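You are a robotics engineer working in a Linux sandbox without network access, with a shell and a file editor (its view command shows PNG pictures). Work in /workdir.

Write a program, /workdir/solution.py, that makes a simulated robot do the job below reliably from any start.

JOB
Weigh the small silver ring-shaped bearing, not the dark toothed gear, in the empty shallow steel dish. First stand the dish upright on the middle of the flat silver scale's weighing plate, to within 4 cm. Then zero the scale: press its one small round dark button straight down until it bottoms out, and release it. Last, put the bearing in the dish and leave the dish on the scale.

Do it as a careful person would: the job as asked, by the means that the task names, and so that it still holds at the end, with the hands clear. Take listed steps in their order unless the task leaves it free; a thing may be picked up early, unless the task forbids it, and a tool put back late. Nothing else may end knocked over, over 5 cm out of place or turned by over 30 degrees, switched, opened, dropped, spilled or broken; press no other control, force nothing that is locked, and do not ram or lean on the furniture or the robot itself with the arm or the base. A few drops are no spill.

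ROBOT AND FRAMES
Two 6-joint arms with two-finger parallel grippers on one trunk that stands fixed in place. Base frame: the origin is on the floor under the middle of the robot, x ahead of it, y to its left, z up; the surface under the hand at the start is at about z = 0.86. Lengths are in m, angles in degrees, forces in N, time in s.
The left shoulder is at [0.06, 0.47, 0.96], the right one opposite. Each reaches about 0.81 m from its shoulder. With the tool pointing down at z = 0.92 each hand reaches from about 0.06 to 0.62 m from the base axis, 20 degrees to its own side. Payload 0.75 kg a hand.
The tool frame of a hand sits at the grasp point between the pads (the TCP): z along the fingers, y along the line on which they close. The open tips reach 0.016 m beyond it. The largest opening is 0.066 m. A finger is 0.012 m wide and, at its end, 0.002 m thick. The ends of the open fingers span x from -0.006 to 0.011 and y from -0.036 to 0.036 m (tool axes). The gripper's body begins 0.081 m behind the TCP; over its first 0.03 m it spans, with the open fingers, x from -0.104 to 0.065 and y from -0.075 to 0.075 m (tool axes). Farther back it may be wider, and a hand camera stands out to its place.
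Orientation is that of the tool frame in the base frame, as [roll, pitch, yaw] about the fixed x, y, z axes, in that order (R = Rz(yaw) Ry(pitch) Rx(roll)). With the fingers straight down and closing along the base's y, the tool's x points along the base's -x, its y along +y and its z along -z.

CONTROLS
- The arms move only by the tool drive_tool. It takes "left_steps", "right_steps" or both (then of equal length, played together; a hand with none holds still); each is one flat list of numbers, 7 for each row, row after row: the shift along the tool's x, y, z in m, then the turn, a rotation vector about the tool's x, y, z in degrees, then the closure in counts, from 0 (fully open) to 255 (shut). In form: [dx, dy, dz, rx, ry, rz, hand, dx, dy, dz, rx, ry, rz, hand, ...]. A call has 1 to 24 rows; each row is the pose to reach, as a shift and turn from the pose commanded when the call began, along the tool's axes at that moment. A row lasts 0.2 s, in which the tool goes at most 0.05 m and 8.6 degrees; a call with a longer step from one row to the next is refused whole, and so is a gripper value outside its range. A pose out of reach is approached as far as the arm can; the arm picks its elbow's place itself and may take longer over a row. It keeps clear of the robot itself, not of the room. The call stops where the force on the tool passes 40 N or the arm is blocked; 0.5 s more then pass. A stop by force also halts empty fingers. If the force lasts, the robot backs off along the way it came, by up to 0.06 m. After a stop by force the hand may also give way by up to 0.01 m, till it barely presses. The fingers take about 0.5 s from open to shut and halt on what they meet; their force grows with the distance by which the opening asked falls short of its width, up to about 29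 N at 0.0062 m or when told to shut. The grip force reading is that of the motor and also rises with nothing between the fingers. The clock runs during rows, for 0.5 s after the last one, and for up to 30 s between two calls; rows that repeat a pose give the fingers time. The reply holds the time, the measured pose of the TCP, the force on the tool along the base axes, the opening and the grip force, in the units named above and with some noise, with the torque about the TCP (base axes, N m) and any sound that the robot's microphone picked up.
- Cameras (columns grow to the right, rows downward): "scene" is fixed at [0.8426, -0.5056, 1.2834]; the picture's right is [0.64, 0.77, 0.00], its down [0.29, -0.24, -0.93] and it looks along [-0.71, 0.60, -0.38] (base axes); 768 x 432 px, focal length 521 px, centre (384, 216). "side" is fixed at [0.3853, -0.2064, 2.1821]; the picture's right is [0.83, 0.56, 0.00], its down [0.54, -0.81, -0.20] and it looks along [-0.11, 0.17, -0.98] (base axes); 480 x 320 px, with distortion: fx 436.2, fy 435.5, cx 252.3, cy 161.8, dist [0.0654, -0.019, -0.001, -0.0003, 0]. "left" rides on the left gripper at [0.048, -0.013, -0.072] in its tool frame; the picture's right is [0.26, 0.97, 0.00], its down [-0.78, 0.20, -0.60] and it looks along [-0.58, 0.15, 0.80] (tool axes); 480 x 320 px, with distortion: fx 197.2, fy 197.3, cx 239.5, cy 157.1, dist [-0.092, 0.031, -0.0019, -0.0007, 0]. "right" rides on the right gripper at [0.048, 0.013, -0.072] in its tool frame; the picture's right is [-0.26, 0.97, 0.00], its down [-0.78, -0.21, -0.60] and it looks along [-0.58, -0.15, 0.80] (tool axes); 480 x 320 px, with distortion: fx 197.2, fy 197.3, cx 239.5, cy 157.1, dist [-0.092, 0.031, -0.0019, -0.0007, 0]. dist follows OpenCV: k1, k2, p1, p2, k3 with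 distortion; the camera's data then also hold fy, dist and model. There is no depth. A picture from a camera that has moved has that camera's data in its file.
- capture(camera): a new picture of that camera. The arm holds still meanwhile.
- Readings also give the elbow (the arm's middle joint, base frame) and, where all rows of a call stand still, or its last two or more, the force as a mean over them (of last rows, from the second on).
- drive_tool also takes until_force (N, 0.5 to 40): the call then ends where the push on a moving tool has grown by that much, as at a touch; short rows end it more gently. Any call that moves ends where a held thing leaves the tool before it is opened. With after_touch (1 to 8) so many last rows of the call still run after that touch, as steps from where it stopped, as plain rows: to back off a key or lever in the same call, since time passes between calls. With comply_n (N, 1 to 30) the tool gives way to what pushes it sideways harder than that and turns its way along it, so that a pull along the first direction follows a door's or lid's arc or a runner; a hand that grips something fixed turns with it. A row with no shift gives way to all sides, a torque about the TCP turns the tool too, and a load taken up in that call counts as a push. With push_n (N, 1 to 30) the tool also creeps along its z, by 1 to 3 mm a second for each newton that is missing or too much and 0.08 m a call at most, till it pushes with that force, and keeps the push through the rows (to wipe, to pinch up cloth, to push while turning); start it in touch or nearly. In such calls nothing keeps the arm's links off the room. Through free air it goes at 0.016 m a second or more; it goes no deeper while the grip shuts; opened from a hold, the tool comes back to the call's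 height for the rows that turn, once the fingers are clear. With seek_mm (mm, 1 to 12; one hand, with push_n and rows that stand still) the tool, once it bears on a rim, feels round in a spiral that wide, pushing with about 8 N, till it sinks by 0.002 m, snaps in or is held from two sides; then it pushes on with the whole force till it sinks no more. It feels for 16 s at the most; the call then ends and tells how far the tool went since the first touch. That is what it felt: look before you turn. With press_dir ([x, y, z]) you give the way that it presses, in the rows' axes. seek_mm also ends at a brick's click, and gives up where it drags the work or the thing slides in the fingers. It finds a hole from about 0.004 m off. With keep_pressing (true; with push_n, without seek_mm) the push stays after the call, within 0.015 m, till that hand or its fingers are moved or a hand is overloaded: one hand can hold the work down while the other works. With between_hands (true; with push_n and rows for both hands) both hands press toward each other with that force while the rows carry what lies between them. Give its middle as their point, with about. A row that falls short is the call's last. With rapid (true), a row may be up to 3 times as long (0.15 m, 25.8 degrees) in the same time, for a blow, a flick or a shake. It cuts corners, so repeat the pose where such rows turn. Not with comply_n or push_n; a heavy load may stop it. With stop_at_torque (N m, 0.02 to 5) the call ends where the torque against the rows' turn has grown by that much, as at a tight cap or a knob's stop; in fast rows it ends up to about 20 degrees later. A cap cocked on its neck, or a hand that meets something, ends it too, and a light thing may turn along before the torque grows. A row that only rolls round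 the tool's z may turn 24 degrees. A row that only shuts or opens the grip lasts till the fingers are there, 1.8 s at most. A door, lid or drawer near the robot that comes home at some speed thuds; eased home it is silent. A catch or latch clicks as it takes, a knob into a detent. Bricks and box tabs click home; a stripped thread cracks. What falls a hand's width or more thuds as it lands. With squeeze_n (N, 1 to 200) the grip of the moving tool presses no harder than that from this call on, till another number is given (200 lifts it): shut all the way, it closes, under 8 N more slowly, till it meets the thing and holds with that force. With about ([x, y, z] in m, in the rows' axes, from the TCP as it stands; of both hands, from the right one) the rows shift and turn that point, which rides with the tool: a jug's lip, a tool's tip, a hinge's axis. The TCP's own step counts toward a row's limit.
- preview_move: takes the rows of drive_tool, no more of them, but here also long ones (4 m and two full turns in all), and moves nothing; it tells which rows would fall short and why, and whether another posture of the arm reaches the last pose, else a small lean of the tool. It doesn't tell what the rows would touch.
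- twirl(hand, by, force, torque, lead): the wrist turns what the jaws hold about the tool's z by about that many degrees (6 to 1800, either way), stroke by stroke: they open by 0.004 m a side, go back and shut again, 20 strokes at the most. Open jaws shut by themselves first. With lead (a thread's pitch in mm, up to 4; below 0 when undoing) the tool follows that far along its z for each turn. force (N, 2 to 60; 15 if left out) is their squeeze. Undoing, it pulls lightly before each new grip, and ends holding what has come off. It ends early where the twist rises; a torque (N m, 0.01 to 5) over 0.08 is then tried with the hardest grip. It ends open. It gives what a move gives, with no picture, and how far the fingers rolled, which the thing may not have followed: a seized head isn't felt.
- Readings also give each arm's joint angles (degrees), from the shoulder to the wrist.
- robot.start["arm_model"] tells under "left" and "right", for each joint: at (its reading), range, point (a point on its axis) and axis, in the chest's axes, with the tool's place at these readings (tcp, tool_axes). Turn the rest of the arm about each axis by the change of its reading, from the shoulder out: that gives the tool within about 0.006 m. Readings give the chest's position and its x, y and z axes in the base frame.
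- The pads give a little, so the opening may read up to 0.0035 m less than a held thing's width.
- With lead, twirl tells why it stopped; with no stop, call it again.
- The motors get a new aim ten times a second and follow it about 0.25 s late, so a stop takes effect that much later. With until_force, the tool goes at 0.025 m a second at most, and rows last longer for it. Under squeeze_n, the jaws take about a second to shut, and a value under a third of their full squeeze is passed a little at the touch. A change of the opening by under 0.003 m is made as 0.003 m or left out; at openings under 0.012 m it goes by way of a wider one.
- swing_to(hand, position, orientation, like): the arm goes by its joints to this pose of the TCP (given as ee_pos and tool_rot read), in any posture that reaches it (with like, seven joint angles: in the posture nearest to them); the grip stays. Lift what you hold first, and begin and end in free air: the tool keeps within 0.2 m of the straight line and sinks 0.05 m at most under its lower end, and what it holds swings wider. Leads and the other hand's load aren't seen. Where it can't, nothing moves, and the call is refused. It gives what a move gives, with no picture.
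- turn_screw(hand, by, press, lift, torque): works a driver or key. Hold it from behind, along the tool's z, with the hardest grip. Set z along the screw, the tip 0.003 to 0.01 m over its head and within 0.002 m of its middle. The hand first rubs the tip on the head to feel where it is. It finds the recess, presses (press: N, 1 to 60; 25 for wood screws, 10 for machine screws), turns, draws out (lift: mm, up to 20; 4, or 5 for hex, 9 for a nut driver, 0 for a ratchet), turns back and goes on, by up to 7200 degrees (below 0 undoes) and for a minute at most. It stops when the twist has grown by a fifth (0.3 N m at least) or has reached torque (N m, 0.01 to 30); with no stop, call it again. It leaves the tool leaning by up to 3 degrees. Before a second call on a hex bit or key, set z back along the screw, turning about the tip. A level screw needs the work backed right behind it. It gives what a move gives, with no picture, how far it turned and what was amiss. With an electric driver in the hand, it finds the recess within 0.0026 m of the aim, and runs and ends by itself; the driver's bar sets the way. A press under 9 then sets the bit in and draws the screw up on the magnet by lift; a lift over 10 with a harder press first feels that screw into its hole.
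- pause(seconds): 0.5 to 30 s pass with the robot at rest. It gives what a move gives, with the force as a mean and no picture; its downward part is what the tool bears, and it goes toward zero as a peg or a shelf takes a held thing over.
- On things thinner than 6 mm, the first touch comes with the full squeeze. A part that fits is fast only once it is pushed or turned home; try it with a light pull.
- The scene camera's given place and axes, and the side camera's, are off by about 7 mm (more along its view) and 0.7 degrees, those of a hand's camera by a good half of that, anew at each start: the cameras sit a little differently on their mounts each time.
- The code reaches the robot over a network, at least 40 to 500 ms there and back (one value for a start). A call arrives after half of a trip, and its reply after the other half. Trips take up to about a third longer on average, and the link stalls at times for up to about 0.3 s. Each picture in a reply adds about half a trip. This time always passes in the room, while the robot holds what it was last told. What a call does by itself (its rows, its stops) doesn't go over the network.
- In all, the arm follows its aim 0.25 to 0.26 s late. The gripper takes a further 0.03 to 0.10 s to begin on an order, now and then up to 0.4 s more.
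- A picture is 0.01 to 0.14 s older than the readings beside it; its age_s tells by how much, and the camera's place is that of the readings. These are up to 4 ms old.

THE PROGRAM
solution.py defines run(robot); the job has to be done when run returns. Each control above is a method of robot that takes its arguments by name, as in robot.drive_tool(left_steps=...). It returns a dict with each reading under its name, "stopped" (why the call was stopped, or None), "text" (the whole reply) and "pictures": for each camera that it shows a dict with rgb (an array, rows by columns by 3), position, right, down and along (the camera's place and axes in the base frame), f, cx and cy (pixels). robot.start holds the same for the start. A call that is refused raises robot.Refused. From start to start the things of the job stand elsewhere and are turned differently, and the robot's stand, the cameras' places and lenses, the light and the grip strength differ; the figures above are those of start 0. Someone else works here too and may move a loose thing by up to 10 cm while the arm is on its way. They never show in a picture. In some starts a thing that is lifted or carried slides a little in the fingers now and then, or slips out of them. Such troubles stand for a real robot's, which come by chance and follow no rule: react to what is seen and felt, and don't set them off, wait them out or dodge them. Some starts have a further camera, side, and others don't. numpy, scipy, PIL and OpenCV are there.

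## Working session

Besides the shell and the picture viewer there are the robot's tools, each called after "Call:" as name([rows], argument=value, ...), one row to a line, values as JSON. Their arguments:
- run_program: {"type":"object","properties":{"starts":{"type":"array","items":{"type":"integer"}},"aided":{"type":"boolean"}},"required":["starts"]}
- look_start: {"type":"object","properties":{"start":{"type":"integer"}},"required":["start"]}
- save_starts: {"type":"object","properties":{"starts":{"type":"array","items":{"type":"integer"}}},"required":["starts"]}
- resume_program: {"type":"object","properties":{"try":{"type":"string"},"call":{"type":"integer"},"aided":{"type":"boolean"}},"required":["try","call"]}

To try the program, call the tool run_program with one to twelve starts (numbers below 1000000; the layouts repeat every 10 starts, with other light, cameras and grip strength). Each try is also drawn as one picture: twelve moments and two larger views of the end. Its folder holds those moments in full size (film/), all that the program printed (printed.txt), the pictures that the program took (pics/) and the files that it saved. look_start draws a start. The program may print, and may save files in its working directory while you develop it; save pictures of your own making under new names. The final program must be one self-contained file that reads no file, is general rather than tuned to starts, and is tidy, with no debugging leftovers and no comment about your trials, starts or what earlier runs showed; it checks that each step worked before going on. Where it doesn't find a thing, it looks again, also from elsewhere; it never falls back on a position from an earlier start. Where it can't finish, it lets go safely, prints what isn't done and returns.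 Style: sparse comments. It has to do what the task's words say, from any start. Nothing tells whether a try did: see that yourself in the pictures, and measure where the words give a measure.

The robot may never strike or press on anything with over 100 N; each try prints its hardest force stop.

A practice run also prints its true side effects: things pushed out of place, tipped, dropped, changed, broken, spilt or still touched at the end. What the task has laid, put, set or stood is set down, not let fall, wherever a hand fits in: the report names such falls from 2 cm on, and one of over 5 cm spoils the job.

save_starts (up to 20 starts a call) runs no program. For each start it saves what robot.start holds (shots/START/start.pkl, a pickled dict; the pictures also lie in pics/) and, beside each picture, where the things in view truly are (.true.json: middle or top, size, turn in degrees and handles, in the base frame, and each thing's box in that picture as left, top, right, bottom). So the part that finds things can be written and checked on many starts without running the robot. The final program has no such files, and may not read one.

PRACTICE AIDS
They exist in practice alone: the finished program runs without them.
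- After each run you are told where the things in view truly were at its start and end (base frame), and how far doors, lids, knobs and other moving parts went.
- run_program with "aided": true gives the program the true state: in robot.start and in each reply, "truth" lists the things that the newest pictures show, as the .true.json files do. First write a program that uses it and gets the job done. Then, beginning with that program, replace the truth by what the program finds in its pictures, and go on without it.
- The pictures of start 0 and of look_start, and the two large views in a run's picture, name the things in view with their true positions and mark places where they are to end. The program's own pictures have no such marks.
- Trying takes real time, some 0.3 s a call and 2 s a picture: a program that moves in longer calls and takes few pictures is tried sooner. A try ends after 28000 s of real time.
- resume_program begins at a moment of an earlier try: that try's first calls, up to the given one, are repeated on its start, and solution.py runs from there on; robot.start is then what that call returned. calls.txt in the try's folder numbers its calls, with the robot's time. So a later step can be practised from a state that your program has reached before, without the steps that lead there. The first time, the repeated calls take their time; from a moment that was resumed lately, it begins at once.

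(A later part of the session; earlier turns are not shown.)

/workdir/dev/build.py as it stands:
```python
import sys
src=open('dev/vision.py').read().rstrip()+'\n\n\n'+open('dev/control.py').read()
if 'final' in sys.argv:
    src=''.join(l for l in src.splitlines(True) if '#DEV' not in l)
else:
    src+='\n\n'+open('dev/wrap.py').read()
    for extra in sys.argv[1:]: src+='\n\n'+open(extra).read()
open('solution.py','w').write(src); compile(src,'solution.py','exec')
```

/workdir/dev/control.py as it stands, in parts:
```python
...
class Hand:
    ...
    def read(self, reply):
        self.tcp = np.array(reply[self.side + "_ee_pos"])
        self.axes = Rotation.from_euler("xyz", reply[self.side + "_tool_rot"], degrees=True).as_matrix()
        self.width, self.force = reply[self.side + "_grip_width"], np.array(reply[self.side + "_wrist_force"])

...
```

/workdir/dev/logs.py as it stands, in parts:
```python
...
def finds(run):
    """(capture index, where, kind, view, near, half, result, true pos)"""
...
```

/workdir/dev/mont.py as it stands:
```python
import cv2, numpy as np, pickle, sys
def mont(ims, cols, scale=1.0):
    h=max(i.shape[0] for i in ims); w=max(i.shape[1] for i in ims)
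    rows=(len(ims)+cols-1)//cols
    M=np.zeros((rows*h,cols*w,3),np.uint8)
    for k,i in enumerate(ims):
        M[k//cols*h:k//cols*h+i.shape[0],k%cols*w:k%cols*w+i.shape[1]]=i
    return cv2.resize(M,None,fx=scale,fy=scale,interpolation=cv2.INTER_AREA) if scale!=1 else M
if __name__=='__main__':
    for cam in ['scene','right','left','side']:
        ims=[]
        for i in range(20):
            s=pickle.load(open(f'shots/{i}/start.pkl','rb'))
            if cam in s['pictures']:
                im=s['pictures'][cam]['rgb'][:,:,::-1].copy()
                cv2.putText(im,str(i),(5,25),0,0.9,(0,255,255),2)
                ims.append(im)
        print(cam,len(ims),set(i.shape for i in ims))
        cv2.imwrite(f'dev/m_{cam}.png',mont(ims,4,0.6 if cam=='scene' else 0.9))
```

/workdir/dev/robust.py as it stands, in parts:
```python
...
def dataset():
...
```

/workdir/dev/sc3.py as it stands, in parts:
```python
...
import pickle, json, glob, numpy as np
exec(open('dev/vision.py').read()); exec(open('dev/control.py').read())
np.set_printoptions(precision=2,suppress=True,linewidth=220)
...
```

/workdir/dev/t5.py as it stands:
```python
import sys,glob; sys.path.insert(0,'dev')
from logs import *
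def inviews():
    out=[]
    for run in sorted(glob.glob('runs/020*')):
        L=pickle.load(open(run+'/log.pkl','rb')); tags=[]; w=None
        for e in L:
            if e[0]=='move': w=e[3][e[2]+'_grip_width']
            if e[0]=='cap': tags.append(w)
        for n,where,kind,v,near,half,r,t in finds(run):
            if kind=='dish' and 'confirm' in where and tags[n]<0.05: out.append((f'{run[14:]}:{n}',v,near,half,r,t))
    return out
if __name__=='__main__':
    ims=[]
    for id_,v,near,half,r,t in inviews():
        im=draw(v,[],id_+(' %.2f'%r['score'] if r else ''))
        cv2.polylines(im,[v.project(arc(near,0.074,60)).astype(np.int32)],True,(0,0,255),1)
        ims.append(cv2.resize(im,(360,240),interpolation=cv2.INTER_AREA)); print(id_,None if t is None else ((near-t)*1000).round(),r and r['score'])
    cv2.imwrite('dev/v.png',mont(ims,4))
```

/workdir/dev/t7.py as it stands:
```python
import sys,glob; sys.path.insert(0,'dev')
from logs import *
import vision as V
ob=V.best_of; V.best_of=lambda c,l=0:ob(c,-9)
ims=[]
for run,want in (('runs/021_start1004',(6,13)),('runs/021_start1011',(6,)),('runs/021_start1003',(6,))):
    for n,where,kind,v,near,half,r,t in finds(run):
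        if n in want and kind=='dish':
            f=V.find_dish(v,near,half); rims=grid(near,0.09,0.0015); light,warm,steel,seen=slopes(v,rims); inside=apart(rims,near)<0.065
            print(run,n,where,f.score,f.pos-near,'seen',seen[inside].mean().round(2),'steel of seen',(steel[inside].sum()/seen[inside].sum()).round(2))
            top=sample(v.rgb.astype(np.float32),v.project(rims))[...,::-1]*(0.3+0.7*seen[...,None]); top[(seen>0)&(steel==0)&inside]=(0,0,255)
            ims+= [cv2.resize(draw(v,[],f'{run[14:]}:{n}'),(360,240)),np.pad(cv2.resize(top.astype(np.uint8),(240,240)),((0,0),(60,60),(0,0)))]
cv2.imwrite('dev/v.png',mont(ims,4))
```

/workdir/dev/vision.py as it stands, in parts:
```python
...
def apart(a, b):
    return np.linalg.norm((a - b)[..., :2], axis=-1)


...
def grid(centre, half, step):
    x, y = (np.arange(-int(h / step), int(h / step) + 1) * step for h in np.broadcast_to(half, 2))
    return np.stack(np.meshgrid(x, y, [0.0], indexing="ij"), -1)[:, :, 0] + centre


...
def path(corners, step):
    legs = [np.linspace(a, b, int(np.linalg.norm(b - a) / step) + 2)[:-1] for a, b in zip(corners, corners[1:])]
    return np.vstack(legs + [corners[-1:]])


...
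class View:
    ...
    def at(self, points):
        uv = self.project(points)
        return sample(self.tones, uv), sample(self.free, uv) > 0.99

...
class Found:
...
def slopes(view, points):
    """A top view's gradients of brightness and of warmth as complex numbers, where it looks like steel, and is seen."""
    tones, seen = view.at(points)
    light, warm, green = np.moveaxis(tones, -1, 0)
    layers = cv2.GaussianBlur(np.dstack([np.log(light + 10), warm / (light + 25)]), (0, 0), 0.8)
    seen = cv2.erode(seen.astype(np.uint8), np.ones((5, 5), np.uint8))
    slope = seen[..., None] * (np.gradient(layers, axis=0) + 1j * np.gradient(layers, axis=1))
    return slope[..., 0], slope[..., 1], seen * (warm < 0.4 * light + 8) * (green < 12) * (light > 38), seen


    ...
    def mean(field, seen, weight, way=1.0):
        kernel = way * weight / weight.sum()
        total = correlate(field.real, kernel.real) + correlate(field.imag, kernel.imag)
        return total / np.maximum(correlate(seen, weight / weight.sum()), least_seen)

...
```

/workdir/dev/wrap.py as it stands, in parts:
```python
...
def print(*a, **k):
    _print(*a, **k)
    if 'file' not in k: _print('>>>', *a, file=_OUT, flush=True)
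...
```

```bash
cd /workdir; cat > dev/t8.py <<'EOF'
import sys,glob; sys.path.insert(0,'dev')
from logs import *
import vision as V
for run,want in (('runs/021_start1004',(6,13)),('runs/021_start1011',(6,)),('runs/021_start1003',(6,))):
    for n,where,kind,v,near,half,r,t in finds(run):
        if n in want and kind=='dish':
            rims=grid(near,0.09,0.0015); tones,seen=v.at(rims); inside=(apart(rims,near)<0.065)&seen
            light,warm,green=tones[inside].T
            print(run,n,'warm rej',np.mean(warm>=0.4*light+8).round(2),'green rej',np.mean(green>=12).round(2),'dark rej',np.mean(light<=38).round(2),'green pct',np.percentile(green,[5,50,95]).round(1),'light',np.percentile(light,[5,50,95]).round(0), 'rel rej', np.mean(green>=0.08*light+6).round(2))
EOF
python dev/t8.py; cat dev/robust.py; cat dev/t6.py; cat dev/logs.py
```

```text
runs/021_start1004 6 warm rej 0.0 green rej 0.28 dark rej 0.0 green pct [ 7.2 10.8 14. ] light [101. 161. 241.] rel rej 0.0
runs/021_start1004 13 warm rej 0.0 green rej 0.0 dark rej 0.0 green pct [ 4.9  7.9 10.3] light [100. 160. 263.] rel rej 0.0
runs/021_start1011 6 warm rej 0.0 green rej 0.0 dark rej 0.0 green pct [2.7 4.3 7.2] light [ 55.  86. 159.] rel rej 0.0
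runs/021_start1003 6 warm rej 0.0 green rej 0.0 dark rej 0.0 green pct [4.1 6.7 8.9] light [ 99. 140. 214.] rel rej 0.0
import sys,glob,pickle,importlib,os,json,time; sys.path.insert(0,'dev')
import numpy as np, cv2
from multiprocessing import Pool
cv2.setNumThreads(1)
TRUE = dict(scale=('parts scale tare button', -0.001), dish=('steel parts dish', 0.021), bearing=('flanged bearing', 0.005))
def dataset():
    out=[]
    for run in sorted(glob.glob('runs/007*')+glob.glob('runs/008*')+glob.glob('runs/011*')):
        if not os.path.exists(run+'/log.pkl'): continue
        n=-1; cap=None
        for e in pickle.load(open(run+'/log.pkl','rb')):
            if e[0]=='cap': n+=1; cap=e
            if e[0]=='find' and cap and cap[2] in('left','right') and np.ndim(e[2]['half'])==0:
                T={t['name']:t for t in cap[3].get('truth',[])}; t=T.get(TRUE[e[1]][0])
                out.append(dict(id=f'{run[5:]}:{n}',where=cap[1],kind=e[1],pic=cap[3]['pictures'][cap[2]],g=e[2],old=e[3] and e[3]['pos'],true=None if t is None else np.array(t['centre'])+[0,0,TRUE[e[1]][1]]))
    return out
PERT=dict(none=((1,1,1),0,0),warm=((1.09,1,.9),0,0),cold=((.9,1,1.1),0,0),green=((.97,1.06,.97),0,0),pink=((1.03,.94,1.03),0,0),dark=((.7,.7,.7),0,0),bright=((1.3,1.3,1.3),0,0),blur=((1,1,1),0.9,0),noise=((1,1,1),0,6))
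def perturb(rgb,name):
    g,b,n=PERT[name]; x=rgb.astype(np.float32)*np.float32(g)
    if b: x=cv2.GaussianBlur(x,(0,0),b)
    if n: x=x+np.random.default_rng(0).normal(0,n,x.shape)
    return np.clip(x,0,255).astype(np.uint8)
def one(a):
    mod,name,i=a; V=importlib.import_module(mod); d=D[i]
    v=V.View({**d['pic'],'rgb':perturb(d['pic']['rgb'],name)}); g=d['g']; v.pos,v.rot,v.free=g['pos'],g['rot'],g['free'].astype(np.float32)
    f=getattr(V,'find_'+d['kind'])(v,g['near'],g['half'])
    dig=V.count_digits(v,f) if f and d['kind']=='scale' and 'confirm' not in d['where'] else None
    return None if f is None else (f.pos,float(f.score),dig)
if __name__=='__main__':
    D=dataset(); kinds=sys.argv[3].split(',') if len(sys.argv)>3 else list(TRUE)
    idx=[i for i,d in enumerate(D) if d['kind'] in kinds]
    print(len(idx),'finds',flush=True)
    with Pool(2) as P:
        for name in sys.argv[2].split(','):
            for mod in sys.argv[1].split(','):
                R=dict(zip(idx,P.map(one,[(mod,name,i) for i in idx],chunksize=4)))
                pickle.dump({(D[i]['id'],D[i]['kind'],i):R[i] for i in idx},open(f'dev/rob_{mod}_{name}.pkl','wb'))
                line=f'{name:6s} {mod:10s}'
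                for k in kinds:
                    I=[i for i in idx if D[i]['kind']==k]; had=[i for i in I if D[i]['old'] is not None]
                    lost=[D[i]['id'] for i in had if R[i] is None]; new=[D[i]['id'] for i in I if D[i]['old'] is None and R[i]]
                    dev=np.array([np.linalg.norm((R[i][0]-D[i]['old'])[:2]) for i in had if R[i]])*1000
                    sc=np.array([R[i][1] for i in had if R[i]])
                    line+=f' | {k} lost {len(lost)}/{len(had)} new {len(new)} moved>3mm {np.sum(dev>3)} >10 {np.sum(dev>10)} score5% {np.percentile(sc,5):.2f}'
                print(line,flush=True)
import sys,glob; sys.path.insert(0,'dev')
from t5 import *
import vision as V
from multiprocessing import Pool
cv2.setNumThreads(1)
ob=V.best_of; dm=V.dish_match
def raw(v,near,half,least):
    V.best_of=lambda c,l=0:ob(c,-9); V.dish_match=lambda a,b,c,d:dm(a,b,c,least)
    return V.find_dish(v,near,half)
S=[('in',)+x for x in inviews() if x[0]!='1017:5']
for run in sorted(glob.glob('runs/007*')):
    for n,where,kind,v,near,half,r,t in finds(run):
        if kind=='dish' and 'confirm' in where and r: S.append((where[:3],f'{run[14:]}:{n}',v,near,half,r,t))
def one(a):
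    i,least=a; tag,id_,v,near,half,r,t=S[i]
    f=raw(v,near,half,least); slack=half-0.015; wrong=[]
    for d in (0.05,0.08):
        for ang in np.radians(np.arange(0,360,60)):
            p=near+d*np.array([np.cos(ang),np.sin(ang),0]); g=raw(v,p,half,least)
            wrong.append(g.score if apart(g.pos,p)<slack else 0)
    return tag,f.score,1000*apart(f.pos,near),max(wrong)
with Pool(2) as P:
    for least in (0.3,):
        R=P.map(one,[(i,least) for i in range(len(S))])
        for tag in('in','pla','put'):
            a=np.array([r[1:] for r in R if r[0]==tag]); print(least,tag,len(a),'score',np.percentile(a[:,0],[0,10,50]).round(2),'shift',np.percentile(a[:,1],[50,90,100]).round(),'wrong',np.percentile(a[:,2],[50,90,100]).round(2))
import sys; sys.path.insert(0,'dev')
import pickle, numpy as np, cv2
from vision import *
from mont import mont
np.set_printoptions(precision=4,suppress=True,linewidth=220)
TRUE = dict(scale=('parts scale tare button', -0.001), dish=('steel parts dish', 0.021), bearing=('flanged bearing', 0.005))
def finds(run):
    """(capture index, where, kind, view, near, half, result, true pos)"""
    n=-1; cap=None
    for e in pickle.load(open(run+'/log.pkl','rb')):
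        if e[0]=='cap': n+=1; cap=e
        if e[0]=='find' and cap:
            pic=cap[3]['pictures'][cap[2]]; v=View(pic); v.rgb=pic['rgb']; v.pos,v.rot,v.free=e[2]['pos'],e[2]['rot'],e[2]['free'].astype(np.float32)
            T={t['name']:t for t in cap[3].get('truth',[])}; t=T.get(TRUE[e[1]][0])
            yield n,cap[1],e[1],v,e[2]['near'],e[2]['half'],e[3],(None if t is None else np.array(t['centre'])+TRUE[e[1]][1]*UP)
def draw(v,dbgs,txt='',k=1):
    im=v.rgb[:,:,::-1].copy(); im[v.free==0]=im[v.free==0]*0.7+[40,0,0]
    if k!=1: im=cv2.resize(im,None,fx=k,fy=k,interpolation=cv2.INTER_CUBIC)
    for d in dbgs:
        if d is None: continue
        for uv,g,s in zip(d['uv'],d['good'],d['seen']):
            if s: cv2.circle(im,tuple(int(round((x+.5)*k-.5)) for x in uv),1 if k>1 else 0,(0,255,0) if g else (0,0,255),-1)
    cv2.putText(im,txt,(5,14),0,0.5,(0,255,255),1); return im
if __name__=='__main__':
    want=[int(x) for x in sys.argv[2].split(',')] if len(sys.argv)>2 and sys.argv[2]!='all' else None
    k=float(sys.argv[3]) if len(sys.argv)>3 else 1
    ims={}
    for n,w,kind,v,near,half,r,t in finds(sys.argv[1]):
        if want is None or n in want: ims.setdefault(n,[v,[],w])[1].append(r and r.get('dbg'))
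    out=[draw(v,d,f'{n} {w[:30]}',k) for n,(v,d,w) in ims.items()]
    if k>1: out=[im[:int(220*k),int(90*k):int(400*k)] for im in out]
    cv2.imwrite('dev/v.png',mont(out,3 if k>1 else 4))
```

```bash
cd /workdir; cp dev/vision.py dev/vision_prev.py; python - <<'EOF'
s=open('dev/vision.py').read()
old="""    return slope[..., 0], slope[..., 1], seen * (warm < 0.4 * light + 8) * (green < 12) * (light > 38), seen
"""
new="""    steel = (warm < 0.4 * light + 8) & (green < 0.06 * light + 9) & (light > 38)
    return slope[..., 0], slope[..., 1], seen * steel, seen
"""
assert old in s
open('dev/vision.py','w').write(s.replace(old,new))
EOF
python dev/t7.py; timeout 500 python dev/t6.py
```

```text
runs/021_start1004 6 place_dish/confirm/look 1.6879877853393555 [-0.0015  0.0015  0.004 ] seen 0.38 steel of seen 1.0
runs/021_start1004 13 place_dish/confirm/look 1.6264718770980835 [0.     0.0015 0.    ] seen 0.35 steel of seen 1.0
runs/021_start1011 6 place_dish/confirm/look 1.4831492710113525 [ 0.0015  0.0015 -0.004 ] seen 0.21 steel of seen 1.0
runs/021_start1003 6 place_dish/confirm/look 1.6587387323379517 [0. 0. 0.] seen 0.38 steel of seen 1.0
0.3 in 19 score [1.54 1.65 1.85] shift [2. 4. 5.] wrong [0.   0.5  0.57]
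0.3 pla 10 score [2.18 2.28 2.54] shift [ 3.  7. 10.] wrong [0.29 0.8  0.84]
0.3 put 10 score [2.6  2.63 2.7 ] shift [3. 8. 8.] wrong [0.   0.48 0.52]
```

```bash
cd /workdir; timeout 570 python dev/robust.py vision none,warm,green dish
```

```text
263 finds
none   vision     | dish lost 0/216 new 2 moved>3mm 12 >10 0 score5% 1.67
warm   vision     | dish lost 0/216 new 2 moved>3mm 14 >10 0 score5% 1.65
green  vision     | dish lost 0/216 new 2 moved>3mm 12 >10 0 score5% 1.67
```

```bash
cd /workdir; cat > dev/t9.py <<'EOF'
import sys,pickle; sys.path.insert(0,'dev')
import numpy as np, robust
D=robust.dataset()
R=pickle.load(open('dev/rob_vision_none.pkl','rb'))
for (id_,kind,i),r in R.items():
    d=D[i]
    if d['old'] is None and r: print(id_,d['where'],'found',r[0].round(3),round(r[1],2),'true',None if d['true'] is None else d['true'].round(3),'near',np.round(d['g']['near'],3),d['g']['half'])
EOF
python dev/t9.py; python dev/build.py final; awk 'length>120' solution.py | wc -l; wc -l solution.py; grep -n "DEV\|truth\|open(\|pickle\|imwrite" solution.py; python -m pyflakes solution.py 2>&1 | head; cp solution.py dev/solution_022.py
```

```text
007_start102:4 place_dish/confirm/look found [0.394 0.109 0.894] 1.8 true [0.377 0.112 0.902] near [0.434 0.144 0.902] 0.04
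011_start390:4 place_dish/confirm/look found [0.432 0.21  0.91 ] 1.35 true [0.454 0.197 0.902] near [0.393 0.201 0.902] 0.04
0
804 solution.py
python3.13: No module named pyflakes
```

Call:
run_program(starts=[2000,2111,2222,2333,2444,2555,2666,2777,2888,2999,3104,3216])

```text
start 2000: the program ran to its end; ended at 208 s after 129 calls; force stops 0; side effects: none; picture: runs/022_start2000/film.png
truly, at the start (base frame, m): steel parts dish middle [0.391, 0.199, 0.881], turned -58.0 degrees; parts scale pan top [0.388, -0.1, 0.878], turned -90.0 degrees; parts scale tare button middle [0.284, -0.155, 0.879], slid to -0.0 (shut 0.0, open 0.002); flanged bearing middle [0.384, -0.257, 0.864], turned -32.0 degrees; parts scale middle [0.37, -0.1, 0.869], turned -90.0 degrees; spur gear middle [0.44, -0.28, 0.866], turned -90.0 degrees; gear drawer middle [0.455, -0.06, 0.71], slid to 0.0 (shut 0.0, open 0.4)
truly, at the end (base frame, m): steel parts dish middle [0.394, -0.099, 0.899], turned -62.0 degrees; parts scale pan top [0.388, -0.1, 0.878], turned -90.0 degrees; parts scale tare button middle [0.284, -0.155, 0.879], slid to -0.0 (shut 0.0, open 0.002); flanged bearing middle [0.391, -0.099, 0.896], turned -30.0 degrees; spur gear middle [0.44, -0.28, 0.866], turned -90.0 degrees; parts scale middle [0.37, -0.1, 0.869], turned -90.0 degrees; cap screw middle [0.537, -0.388, 0.864], turned -152.0 degrees; cap screw middle [0.564, -0.365, 0.864], turned -97.0 degrees; cap screw middle [0.57, -0.437, 0.864], turned -42.0 degrees
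truly, parts that move: parts scale tare button slides from 0 (shut) to 2 (open) mm: -0 at the start, -0 to 2 on the way, -0 at the end; gear drawer slides from 0 (shut) to 400 (open) mm: 0 at the start, 0 to 0 on the way, 0 at the end
Setback: the dish was not seen where it was expected.
Done: the bearing lies in the dish on the zeroed scale.

start 2111: the program ran to its end; ended at 178 s after 110 calls; force stops 0; side effects: none; picture: runs/022_start2111/film.png
truly, at the start (base frame, m): steel parts dish middle [0.326, 0.229, 0.881], turned -70.0 degrees; parts scale pan top [0.388, -0.1, 0.878], turned -90.0 degrees; parts scale tare button middle [0.284, -0.155, 0.879], slid to -0.0 (shut 0.0, open 0.002); flanged bearing middle [0.267, -0.356, 0.864], turned 180.0 degrees; parts scale middle [0.37, -0.1, 0.869], turned -90.0 degrees; spur gear middle [0.44, -0.28, 0.866], turned -90.0 degrees; cap screw middle [0.537, -0.388, 0.864], turned -152.0 degrees; cap screw middle [0.564, -0.365, 0.864], turned -97.0 degrees; rubber test mat middle [0.655, -0.103, 0.861], turned -90.0 degrees
truly, at the end (base frame, m): steel parts dish middle [0.394, -0.1, 0.899], turned -71.0 degrees; parts scale pan top [0.388, -0.1, 0.878], turned -90.0 degrees; parts scale tare button middle [0.284, -0.155, 0.879], slid to -0.0 (shut 0.0, open 0.002); flanged bearing middle [0.391, -0.1, 0.896], turned 179.0 degrees; spur gear middle [0.44, -0.28, 0.866], turned -90.0 degrees; parts scale middle [0.37, -0.1, 0.869], turned -90.0 degrees; cap screw middle [0.537, -0.388, 0.864], turned -152.0 degrees; cap screw middle [0.564, -0.365, 0.864], turned -97.0 degrees; cap screw middle [0.57, -0.437, 0.864], turned -42.0 degrees
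truly, parts that move: parts scale tare button slides from 0 (shut) to 2 (open) mm: -0 at the start, -0 to 2 on the way, -0 at the end; gear drawer slides from 0 (shut) to 400 (open) mm: 0 at the start, 0 to 0 on the way, 0 at the end; wheel drawer slides from 0 (shut) to 400 (open) mm: 0 at the start, 0 to 0 on the way, 0 at the end
Done: the bearing lies in the dish on the zeroed scale.

start 2222: the program ran to its end; ended at 170 s after 123 calls; force stops 0; side effects: none; picture: runs/022_start2222/film.png
truly, at the start (base frame, m): steel parts dish middle [0.433, 0.147, 0.881], turned 141.0 degrees; parts scale pan top [0.388, -0.15, 0.878], turned -90.0 degrees; parts scale tare button middle [0.284, -0.205, 0.879], slid to -0.0 (shut 0.0, open 0.002); flanged bearing middle [0.279, -0.324, 0.864], turned 166.0 degrees; parts scale middle [0.37, -0.15, 0.869], turned -90.0 degrees; spur gear middle [0.44, -0.33, 0.866], turned -90.0 degrees; cap screw middle [0.564, -0.415, 0.864], turned -97.0 degrees; rubber test mat middle [0.655, -0.153, 0.861], turned -90.0 degrees; gear drawer middle [0.455, -0.11, 0.71], slid to 0.0 (shut 0.0, open 0.4)
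truly, at the end (base frame, m): steel parts dish middle [0.39, -0.157, 0.899], turned 136.0 degrees; parts scale pan top [0.388, -0.15, 0.878], turned -90.0 degrees; parts scale tare button middle [0.284, -0.205, 0.879], slid to -0.0 (shut 0.0, open 0.002); flanged bearing middle [0.389, -0.157, 0.896], turned 165.0 degrees; spur gear middle [0.44, -0.33, 0.866], turned -90.0 degrees; parts scale middle [0.37, -0.15, 0.869], turned -90.0 degrees; cap screw middle [0.537, -0.438, 0.864], turned -152.0 degrees; cap screw middle [0.564, -0.415, 0.864], turned -97.0 degrees; cap screw middle [0.57, -0.487, 0.864], turned -42.0 degrees
truly, parts that move: parts scale tare button slides from 0 (shut) to 2 (open) mm: -0 at the start, -0 to 2 on the way, -0 at the end; gear drawer slides from 0 (shut) to 400 (open) mm: 0 at the start, 0 to 0 on the way, 0 at the end; wheel drawer slides from 0 (shut) to 400 (open) mm: 0 at the start, 0 to 0 on the way, 0 at the end
Setback: the dish was not seen where it was expected.
Done: the bearing lies in the dish on the zeroed scale.

start 2333: the program ran to its end; ended at 139 s after 110 calls; force stops 0; side effects: none; picture: runs/022_start2333/film.png
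truly, at the start (base frame, m): steel parts dish middle [0.417, 0.089, 0.881], turned -8.0 degrees; parts scale pan top [0.438, -0.1, 0.878], turned -90.0 degrees; parts scale tare button middle [0.334, -0.155, 0.879], slid to -0.0 (shut 0.0, open 0.002); flanged bearing middle [0.361, -0.277, 0.864], turned 32.0 degrees; parts scale middle [0.42, -0.1, 0.869], turned -90.0 degrees; spur gear middle [0.49, -0.28, 0.866], turned -90.0 degrees; cap screw middle [0.587, -0.388, 0.864], turned -152.0 degrees; cap screw middle [0.614, -0.365, 0.864], turned -97.0 degrees
truly, at the end (base frame, m): steel parts dish middle [0.448, -0.098, 0.899], turned -9.0 degrees; parts scale pan top [0.438, -0.1, 0.878], turned -90.0 degrees; parts scale tare button middle [0.334, -0.155, 0.879], slid to -0.0 (shut 0.0, open 0.002); flanged bearing middle [0.442, -0.1, 0.896], turned 24.0 degrees; spur gear middle [0.49, -0.28, 0.866], turned -90.0 degrees; parts scale middle [0.42, -0.1, 0.869], turned -90.0 degrees; cap screw middle [0.587, -0.388, 0.864], turned -152.0 degrees; cap screw middle [0.614, -0.365, 0.864], turned -97.0 degrees; cap screw middle [0.62, -0.437, 0.864], turned -42.0 degrees
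truly, parts that move: parts scale tare button slides from 0 (shut) to 2 (open) mm: -0 at the start, -0 to 2 on the way, -0 at the end; gear drawer slides from 0 (shut) to 400 (open) mm: 0 at the start, 0 to 0 on the way, 0 at the end
Done: the bearing lies in the dish on the zeroed scale.

start 2444: the program ran to its end; ended at 157 s after 112 calls; force stops 0; side effects: none; picture: runs/022_start2444/film.png
truly, at the start (base frame, m): steel parts dish middle [0.356, 0.148, 0.881], turned -140.0 degrees; parts scale pan top [0.438, -0.1, 0.878], turned -90.0 degrees; parts scale tare button middle [0.334, -0.155, 0.879], slid to -0.0 (shut 0.0, open 0.002); flanged bearing middle [0.3, -0.287, 0.864], turned 57.0 degrees; parts scale middle [0.42, -0.1, 0.869], turned -90.0 degrees; spur gear middle [0.49, -0.28, 0.866], turned -90.0 degrees; gear drawer middle [0.505, -0.06, 0.71], slid to 0.0 (shut 0.0, open 0.4)
truly, at the end (base frame, m): steel parts dish middle [0.44, -0.101, 0.899], turned -143.0 degrees; parts scale pan top [0.438, -0.1, 0.878], turned -90.0 degrees; parts scale tare button middle [0.334, -0.155, 0.879], slid to -0.0 (shut 0.0, open 0.002); flanged bearing middle [0.439, -0.101, 0.896], turned 55.0 degrees; spur gear middle [0.49, -0.28, 0.866], turned -90.0 degrees; parts scale middle [0.42, -0.1, 0.869], turned -90.0 degrees; cap screw middle [0.587, -0.388, 0.864], turned -152.0 degrees; cap screw middle [0.614, -0.365, 0.864], turned -97.0 degrees; cap screw middle [0.62, -0.437, 0.864], turned -42.0 degrees
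truly, parts that move: parts scale tare button slides from 0 (shut) to 2 (open) mm: -0 at the start, -0 to 2 on the way, -0 at the end; gear drawer slides from 0 (shut) to 400 (open) mm: 0 at the start, 0 to 0 on the way, 0 at the end; wheel drawer slides from 0 (shut) to 400 (open) mm: 0 at the start, 0 to 0 on the way, 0 at the end
Done: the bearing lies in the dish on the zeroed scale.

start 2555: the program ran to its end; ended at 147 s after 110 calls; force stops 0; side effects: none; picture: runs/022_start2555/film.png
truly, at the start (base frame, m): steel parts dish middle [0.345, 0.16, 0.881], turned -44.0 degrees; parts scale pan top [0.388, -0.1, 0.878], turned -90.0 degrees; parts scale tare button middle [0.284, -0.155, 0.879], slid to -0.0 (shut 0.0, open 0.002); flanged bearing middle [0.312, -0.294, 0.864], turned -40.0 degrees; parts scale middle [0.37, -0.1, 0.869], turned -90.0 degrees; spur gear middle [0.44, -0.28, 0.866], turned -90.0 degrees; cap screw middle [0.537, -0.388, 0.864], turned -152.0 degrees; cap screw middle [0.564, -0.365, 0.864], turned -97.0 degrees; gear drawer middle [0.455, -0.06, 0.71], slid to 0.0 (shut 0.0, open 0.4); rubber test mat middle [0.655, -0.103, 0.861], turned -90.0 degrees; cap screw middle [0.57, -0.437, 0.864], turned -42.0 degrees
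truly, at the end (base frame, m): steel parts dish middle [0.392, -0.097, 0.899], turned -48.0 degrees; parts scale pan top [0.388, -0.1, 0.878], turned -90.0 degrees; parts scale tare button middle [0.284, -0.155, 0.879], slid to -0.0 (shut 0.0, open 0.002); flanged bearing middle [0.385, -0.097, 0.896], turned -25.0 degrees; spur gear middle [0.44, -0.28, 0.866], turned -90.0 degrees; parts scale middle [0.37, -0.1, 0.869], turned -90.0 degrees; cap screw middle [0.537, -0.388, 0.864], turned -152.0 degrees; cap screw middle [0.564, -0.365, 0.864], turned -97.0 degrees; cap screw middle [0.57, -0.437, 0.864], turned -42.0 degrees
truly, parts that move: parts scale tare button slides from 0 (shut) to 2 (open) mm: -0 at the start, -0 to 2 on the way, -0 at the end; gear drawer slides from 0 (shut) to 400 (open) mm: 0 at the start, 0 to 0 on the way, 0 at the end; wheel drawer slides from 0 (shut) to 400 (open) mm: 0 at the start, 0 to 0 on the way, 0 at the end
Done: the bearing lies in the dish on the zeroed scale.

start 2666: the program ran to its end; ended at 174 s after 111 calls; force stops 0; side effects: none; picture: runs/022_start2666/film.png
truly, at the start (base frame, m): steel parts dish middle [0.409, 0.25, 0.881], turned -85.0 degrees; parts scale pan top [0.388, -0.05, 0.878], turned -90.0 degrees; parts scale tare button middle [0.284, -0.105, 0.879], slid to -0.0 (shut 0.0, open 0.002); flanged bearing middle [0.25, -0.309, 0.864], turned -38.0 degrees; parts scale middle [0.37, -0.05, 0.869], turned -90.0 degrees; spur gear middle [0.44, -0.23, 0.866], turned -90.0 degrees; cap screw middle [0.537, -0.338, 0.864], turned -152.0 degrees; cap screw middle [0.564, -0.315, 0.864], turned -97.0 degrees; gear drawer middle [0.455, -0.01, 0.71],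 slid to 0.0 (shut 0.0, open 0.4)
truly, at the end (base frame, m): steel parts dish middle [0.393, -0.055, 0.899], turned -93.0 degrees; parts scale pan top [0.388, -0.05, 0.878], turned -90.0 degrees; parts scale tare button middle [0.284, -0.105, 0.879], slid to -0.0 (shut 0.0, open 0.002); flanged bearing middle [0.392, -0.054, 0.896], turned -38.0 degrees; spur gear middle [0.44, -0.23, 0.866], turned -90.0 degrees; cap screw middle [0.537, -0.338, 0.864], turned -152.0 degrees; parts scale middle [0.37, -0.05, 0.869], turned -90.0 degrees; cap screw middle [0.564, -0.315, 0.864], turned -97.0 degrees; cap screw middle [0.57, -0.387, 0.864], turned -42.0 degrees
truly, parts that move: parts scale tare button slides from 0 (shut) to 2 (open) mm: -0 at the start, -0 to 2 on the way, -0 at the end; gear drawer slides from 0 (shut) to 400 (open) mm: 0 at the start, 0 to 0 on the way, 0 at the end; wheel drawer slides from 0 (shut) to 400 (open) mm: 0 at the start, 0 to 0 on the way, 0 at the end
Done: the bearing lies in the dish on the zeroed scale.

start 2777: the program ran to its end; ended at 161 s after 110 calls; force stops 0; side effects: none; picture: runs/022_start2777/film.png
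truly, at the start (base frame, m): steel parts dish middle [0.331, 0.186, 0.881], turned 6.0 degrees; parts scale pan top [0.388, -0.1, 0.878], turned -90.0 degrees; parts scale tare button middle [0.284, -0.155, 0.879], slid to -0.0 (shut 0.0, open 0.002); flanged bearing middle [0.362, -0.31, 0.864], turned 87.0 degrees; parts scale middle [0.37, -0.1, 0.869], turned -90.0 degrees; spur gear middle [0.44, -0.28, 0.866], turned -90.0 degrees; cap screw middle [0.537, -0.388, 0.864], turned -152.0 degrees; cap screw middle [0.564, -0.365, 0.864], turned -97.0 degrees; spur gear middle [0.36, -0.12, 0.695], turned -114.0 degrees; spur gear middle [0.36, -0.03, 0.695], turned -170.0 degrees; cap screw middle [0.57, -0.437, 0.864], turned -42.0 degrees; gear drawer middle [0.455, -0.06, 0.71], slid to 0.0 (shut 0.0, open 0.4); rubber test mat middle [0.655, -0.103, 0.861], turned -90.0 degrees
truly, at the end (base frame, m): steel parts dish middle [0.398, -0.102, 0.899], turned 7.0 degrees; parts scale pan top [0.388, -0.1, 0.878], turned -90.0 degrees; parts scale tare button middle [0.284, -0.155, 0.879], slid to -0.0 (shut 0.0, open 0.002); flanged bearing middle [0.395, -0.103, 0.896], turned 86.0 degrees; spur gear middle [0.44, -0.28, 0.866], turned -90.0 degrees; parts scale middle [0.37, -0.1, 0.869], turned -90.0 degrees; cap screw middle [0.537, -0.388, 0.864], turned -152.0 degrees; cap screw middle [0.564, -0.365, 0.864], turned -97.0 degrees; cap screw middle [0.57, -0.437, 0.864], turned -42.0 degrees
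truly, parts that move: parts scale tare button slides from 0 (shut) to 2 (open) mm: -0 at the start, -0 to 2 on the way, -0 at the end; gear drawer slides from 0 (shut) to 400 (open) mm: 0 at the start, 0 to 0 on the way, 0 at the end; wheel drawer slides from 0 (shut) to 400 (open) mm: 0 at the start, 0 to 0 on the way, 0 at the end
Done: the bearing lies in the dish on the zeroed scale.

start 2888: the program ran to its end; ended at 199 s after 124 calls; force stops 0; side effects: none; picture: runs/022_start2888/film.png
truly, at the start (base frame, m): steel parts dish middle [0.347, 0.212, 0.881], turned 8.0 degrees; parts scale pan top [0.388, -0.1, 0.878], turned -90.0 degrees; parts scale tare button middle [0.284, -0.155, 0.879], slid to -0.0 (shut 0.0, open 0.002); flanged bearing middle [0.279, -0.222, 0.864], turned -11.0 degrees; parts scale middle [0.37, -0.1, 0.869], turned -90.0 degrees; spur gear middle [0.44, -0.28, 0.866], turned -90.0 degrees; gear drawer middle [0.455, -0.06, 0.71], slid to 0.0 (shut 0.0, open 0.4); rubber test mat middle [0.655, -0.103, 0.861], turned -90.0 degrees; cap screw middle [0.537, -0.388, 0.864], turned -152.0 degrees
truly, at the end (base frame, m): steel parts dish middle [0.394, -0.101, 0.899], turned 3.0 degrees; parts scale pan top [0.388, -0.1, 0.878], turned -90.0 degrees; parts scale tare button middle [0.284, -0.155, 0.879], slid to -0.0 (shut 0.0, open 0.002); flanged bearing middle [0.393, -0.104, 0.896], turned -10.0 degrees; spur gear middle [0.44, -0.28, 0.866], turned -90.0 degrees; parts scale middle [0.37, -0.1, 0.869], turned -90.0 degrees; cap screw middle [0.537, -0.388, 0.864], turned -152.0 degrees; cap screw middle [0.564, -0.365, 0.864], turned -97.0 degrees; cap screw middle [0.57, -0.437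, 0.864], turned -42.0 degrees
truly, parts that move: parts scale tare button slides from 0 (shut) to 2 (open) mm: -0 at the start, -0 to 2 on the way, -0 at the end; gear drawer slides from 0 (shut) to 400 (open) mm: 0 at the start, 0 to 0 on the way, 0 at the end
Setback: the dish was not seen where it was expected.
Done: the bearing lies in the dish on the zeroed scale.

start 2999: the program ran to its end; ended at 161 s after 110 calls; force stops 0; side effects: none; picture: runs/022_start2999/film.png
truly, at the start (base frame, m): steel parts dish middle [0.444, 0.104, 0.881], turned 168.0 degrees; parts scale pan top [0.438, -0.1, 0.878], turned -90.0 degrees; parts scale tare button middle [0.334, -0.155, 0.879], slid to -0.0 (shut 0.0, open 0.002); flanged bearing middle [0.345, -0.301, 0.864], turned -47.0 degrees; parts scale middle [0.42, -0.1, 0.869], turned -90.0 degrees; spur gear middle [0.49, -0.28, 0.866], turned -90.0 degrees; cap screw middle [0.587, -0.388, 0.864], turned -152.0 degrees; cap screw middle [0.614, -0.365, 0.864], turned -97.0 degrees
truly, at the end (base frame, m): steel parts dish middle [0.452, -0.101, 0.899], turned 168.0 degrees; parts scale pan top [0.438, -0.1, 0.878], turned -90.0 degrees; parts scale tare button middle [0.334, -0.155, 0.879], slid to -0.0 (shut 0.0, open 0.002); flanged bearing middle [0.447, -0.102, 0.896], turned -46.0 degrees; spur gear middle [0.49, -0.28, 0.866], turned -90.0 degrees; parts scale middle [0.42, -0.1, 0.869], turned -90.0 degrees; cap screw middle [0.587, -0.388, 0.864], turned -152.0 degrees; cap screw middle [0.614, -0.365, 0.864], turned -97.0 degrees; cap screw middle [0.62, -0.437, 0.864], turned -42.0 degrees
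truly, parts that move: parts scale tare button slides from 0 (shut) to 2 (open) mm: -0 at the start, -0 to 2 on the way, -0 at the end; gear drawer slides from 0 (shut) to 400 (open) mm: 0 at the start, 0 to 0 on the way, 0 at the end; wheel drawer slides from 0 (shut) to 400 (open) mm: 0 at the start, 0 to 0 on the way, 0 at the end
Done: the bearing lies in the dish on the zeroed scale.

start 3104: the program ran to its end; ended at 139 s after 110 calls; force stops 0; side effects: none; picture: runs/022_start3104/film.png
truly, at the start (base frame, m): steel parts dish middle [0.356, 0.148, 0.881], turned -140.0 degrees; parts scale pan top [0.438, -0.1, 0.878], turned -90.0 degrees; parts scale tare button middle [0.334, -0.155, 0.879], slid to -0.0 (shut 0.0, open 0.002); flanged bearing middle [0.3, -0.287, 0.864], turned 57.0 degrees; parts scale middle [0.42, -0.1, 0.869], turned -90.0 degrees; spur gear middle [0.49, -0.28, 0.866], turned -90.0 degrees; cap screw middle [0.587, -0.388, 0.864], turned -152.0 degrees
truly, at the end (base frame, m): steel parts dish middle [0.439, -0.101, 0.899], turned -143.0 degrees; parts scale pan top [0.438, -0.1, 0.878], turned -90.0 degrees; parts scale tare button middle [0.334, -0.155, 0.879], slid to -0.0 (shut 0.0, open 0.002); flanged bearing middle [0.437, -0.102, 0.896], turned 55.0 degrees; spur gear middle [0.49, -0.28, 0.866], turned -90.0 degrees; parts scale middle [0.42, -0.1, 0.869], turned -90.0 degrees; cap screw middle [0.587, -0.388, 0.864], turned -152.0 degrees; cap screw middle [0.614, -0.365, 0.864], turned -97.0 degrees; cap screw middle [0.62, -0.437, 0.864], turned -42.0 degrees
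truly, parts that move: parts scale tare button slides from 0 (shut) to 2 (open) mm: -0 at the start, -0 to 2 on the way, -0 at the end; gear drawer slides from 0 (shut) to 400 (open) mm: 0 at the start, 0 to 0 on the way, 0 at the end; wheel drawer slides from 0 (shut) to 400 (open) mm: 0 at the start, 0 to 0 on the way, 0 at the end
Done: the bearing lies in the dish on the zeroed scale.

start 3216: the program ran to its end; ended at 218 s after 126 calls; force stops 0; side effects: none; picture: runs/022_start3216/film.png
truly, at the start (base frame, m): steel parts dish middle [0.409, 0.25, 0.881], turned -85.0 degrees; parts scale pan top [0.388, -0.05, 0.878], turned -90.0 degrees; parts scale tare button middle [0.284, -0.105, 0.879], slid to -0.0 (shut 0.0, open 0.002); flanged bearing middle [0.25, -0.309, 0.864], turned -38.0 degrees; parts scale middle [0.37, -0.05, 0.869], turned -90.0 degrees; spur gear middle [0.44, -0.23, 0.866], turned -90.0 degrees; cap screw middle [0.537, -0.338, 0.864], turned -152.0 degrees; gear drawer middle [0.455, -0.01, 0.71], slid to 0.0 (shut 0.0, open 0.4); cap screw middle [0.564, -0.315, 0.864], turned -97.0 degrees
truly, at the end (base frame, m): steel parts dish middle [0.394, -0.058, 0.899], turned -89.0 degrees; parts scale pan top [0.388, -0.05, 0.878], turned -90.0 degrees; parts scale tare button middle [0.284, -0.105, 0.879], slid to -0.0 (shut 0.0, open 0.002); flanged bearing middle [0.391, -0.057, 0.896], turned -38.0 degrees; spur gear middle [0.44, -0.23, 0.866], turned -90.0 degrees; cap screw middle [0.537, -0.338, 0.864], turned -152.0 degrees; parts scale middle [0.37, -0.05, 0.869], turned -90.0 degrees; cap screw middle [0.564, -0.315, 0.864], turned -97.0 degrees; cap screw middle [0.57, -0.387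, 0.864], turned -42.0 degrees
truly, parts that move: parts scale tare button slides from 0 (shut) to 2 (open) mm: -0 at the start, -0 to 2 on the way, -0 at the end; gear drawer slides from 0 (shut) to 400 (open) mm: 0 at the start, 0 to 0 on the way, 0 at the end; wheel drawer slides from 0 (shut) to 400 (open) mm: 0 at the start, 0 to 0 on the way, 0 at the end
Setback: the dish was not seen where it was expected.
Done: the bearing lies in the dish on the zeroed scale.
```

View /workdir/runs/022_start2000/film.png

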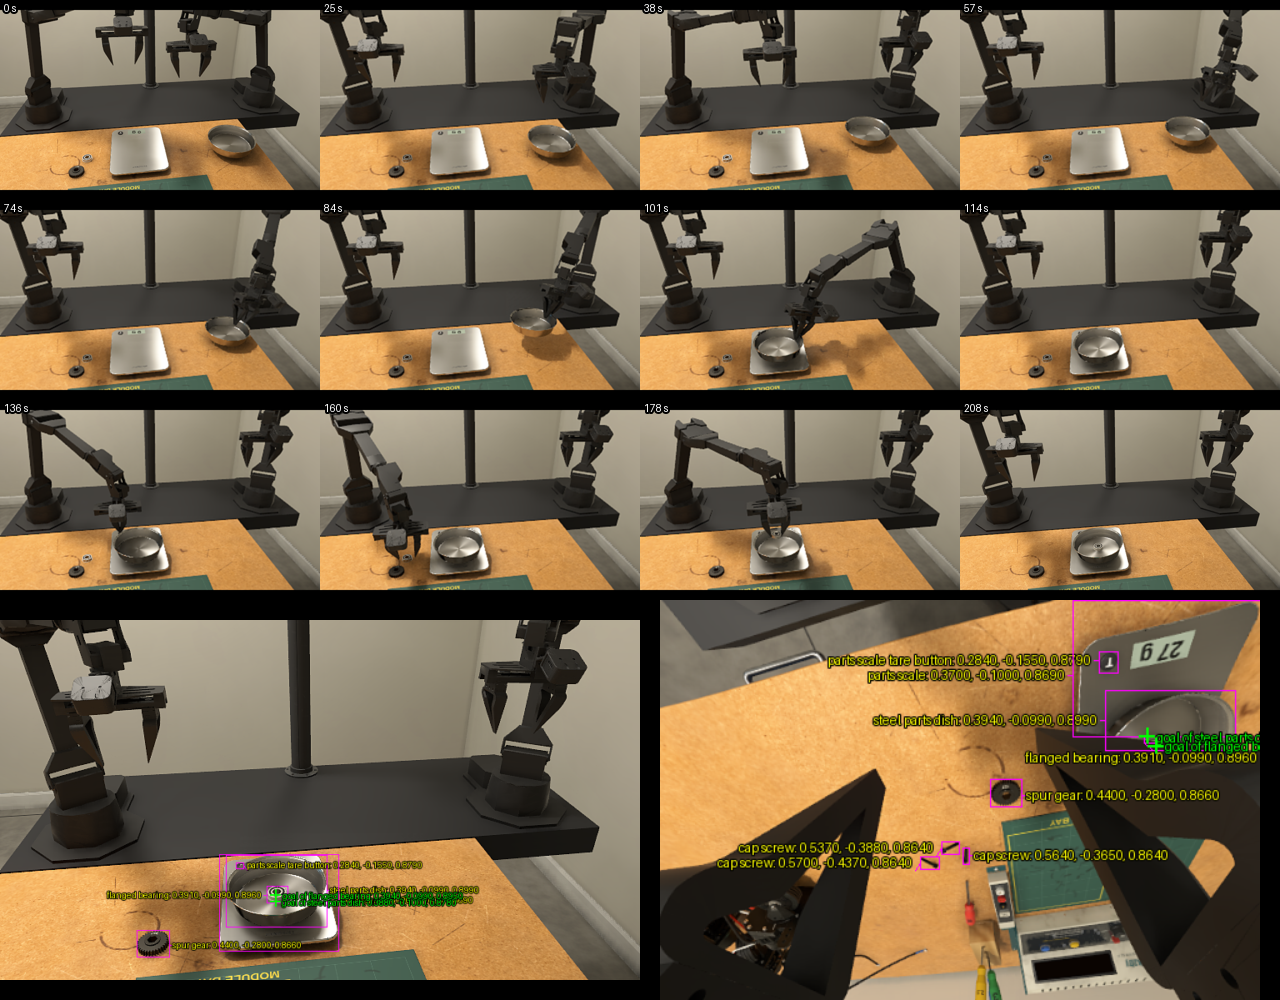

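```bash
cd /workdir; for s in 2000 2222 2888 3216; do ls runs/022_start$s/pics/*.png | xargs -n1 basename | tr '\n' ' '; echo; done; cat dev/mont.py; head -40 runs/022_start2000/calls.txt | cut -c1-150
```

```text
000_left.png 000_right.png 000_scene.png 000_side.png 004_right.png 008_left.png 010_left.png 013_left.png 017_left.png 022_right.png 026_left.png 028_left.png 031_left.png 033_left.png 037_left.png 046_left.png 054_left.png 085_right.png 087_right.png 090_right.png 106_right.png 108_right.png 110_right.png 112_right.png 126_right.png 135_right.png 136_right.png 154_right.png 156_right.png 
000_left.png 000_right.png 000_scene.png 000_side.png 004_right.png 008_left.png 010_left.png 013_left.png 016_left.png 021_right.png 025_left.png 027_left.png 030_left.png 032_left.png 036_left.png 044_left.png 052_left.png 080_right.png 082_right.png 084_right.png 100_right.png 102_right.png 105_right.png 107_right.png 118_right.png 127_right.png 144_right.png 146_right.png 
000_left.png 000_right.png 000_scene.png 000_side.png 004_right.png 008_left.png 010_left.png 013_left.png 017_left.png 022_right.png 026_left.png 028_left.png 031_left.png 033_left.png 037_left.png 046_left.png 054_left.png 082_right.png 084_right.png 088_right.png 101_right.png 104_right.png 106_right.png 108_right.png 121_right.png 129_right.png 149_right.png 151_right.png 
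000_left.png 000_right.png 000_scene.png 000_side.png 004_right.png 008_left.png 010_left.png 013_left.png 017_left.png 022_right.png 026_left.png 028_left.png 031_left.png 033_left.png 037_left.png 047_left.png 055_left.png 084_right.png 086_right.png 088_right.png 104_right.png 106_right.png 109_right.png 111_right.png 122_right.png 133_right.png 150_right.png 152_right.png 
import cv2, numpy as np, pickle, sys
def mont(ims, cols, scale=1.0):
    h=max(i.shape[0] for i in ims); w=max(i.shape[1] for i in ims)
    rows=(len(ims)+cols-1)//cols
    M=np.zeros((rows*h,cols*w,3),np.uint8)
    for k,i in enumerate(ims):
        M[k//cols*h:k//cols*h+i.shape[0],k%cols*w:k%cols*w+i.shape[1]]=i
    return cv2.resize(M,None,fx=scale,fy=scale,interpolation=cv2.INTER_AREA) if scale!=1 else M
if __name__=='__main__':
    for cam in ['scene','right','left','side']:
        ims=[]
        for i in range(20):
            s=pickle.load(open(f'shots/{i}/start.pkl','rb'))
            if cam in s['pictures']:
                im=s['pictures'][cam]['rgb'][:,:,::-1].copy()
                cv2.putText(im,str(i),(5,25),0,0.9,(0,255,255),2)
                ims.append(im)
        print(cam,len(ims),set(i.shape for i in ims))
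        cv2.imwrite(f'dev/m_{cam}.png',mont(ims,4,0.6 if cam=='scene' else 0.9))
1 11.1 s drive_tool
2 12.8 s drive_tool
3 13.2 s capture
4 15.7 s drive_tool
5 18.0 s drive_tool
6 18.4 s capture
7 22.0 s drive_tool
8 22.4 s capture
9 25.3 s drive_tool
10 25.7 s capture
11 29.0 s drive_tool
12 30.5 s drive_tool
13 30.9 s capture
14 33.2 s drive_tool
15 35.4 s drive_tool
16 37.9 s drive_tool
17 38.3 s capture
18 41.1 s drive_tool
19 43.3 s drive_tool
20 43.7 s capture
21 46.1 s drive_tool
22 46.5 s capture
23 50.2 s drive_tool
24 50.6 s capture
25 53.6 s drive_tool
26 53.9 s capture
27 57.3 s drive_tool
28 58.8 s drive_tool
29 59.2 s capture
30 61.5 s drive_tool
31 62.8 s drive_tool
32 64.1 s drive_tool
33 65.3 s drive_tool
34 66.6 s drive_tool
35 67.9 s drive_tool
36 68.3 s capture
37 69.9 s drive_tool
38 71.2 s drive_tool
39 72.5 s drive_tool
40 73.8 s drive_tool
```

```bash
cd /workdir; python - <<'EOF'
import cv2,sys,glob
sys.path.insert(0,'dev')
from mont import mont
ims=[]
for s,(a,b,c) in {2222:('010','013','016'),2888:('010','013','017'),3216:('010','013','017')}.items():
    film=sorted(glob.glob(f'runs/022_start{s}/film/*.png'))
    print([f.split('/')[-1] for f in film])
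    for f in (film[0],film[3]):
        im=cv2.resize(cv2.imread(f),(400,225)); cv2.putText(im,f'{s} '+f.split('/')[-1],(5,18),0,0.55,(0,255,255),1); ims.append(im)
    for n in (b,c):
        im=cv2.resize(cv2.imread(f'runs/022_start{s}/pics/{n}_left.png'),(338,225)); cv2.putText(im,n,(5,18),0,0.55,(0,255,255),1); ims.append(im)
cv2.imwrite('dev/v.png',mont(ims,4))
EOF
```

```text
['00_0s.png', '01_16s.png', '02_35s.png', '03_49s.png', '04_61s.png', '05_73s.png', '06_91s.png', '07_103s.png', '08_118s.png', '09_131s.png', '10_155s.png', '11_170s.png']
['00_0s.png', '01_24s.png', '02_36s.png', '03_54s.png', '04_70s.png', '05_87s.png', '06_98s.png', '07_115s.png', '08_137s.png', '09_161s.png', '10_179s.png', '11_199s.png']
['00_0s.png', '01_26s.png', '02_39s.png', '03_60s.png', '04_71s.png', '05_90s.png', '06_102s.png', '07_122s.png', '08_138s.png', '09_165s.png', '10_186s.png', '11_218s.png']
```

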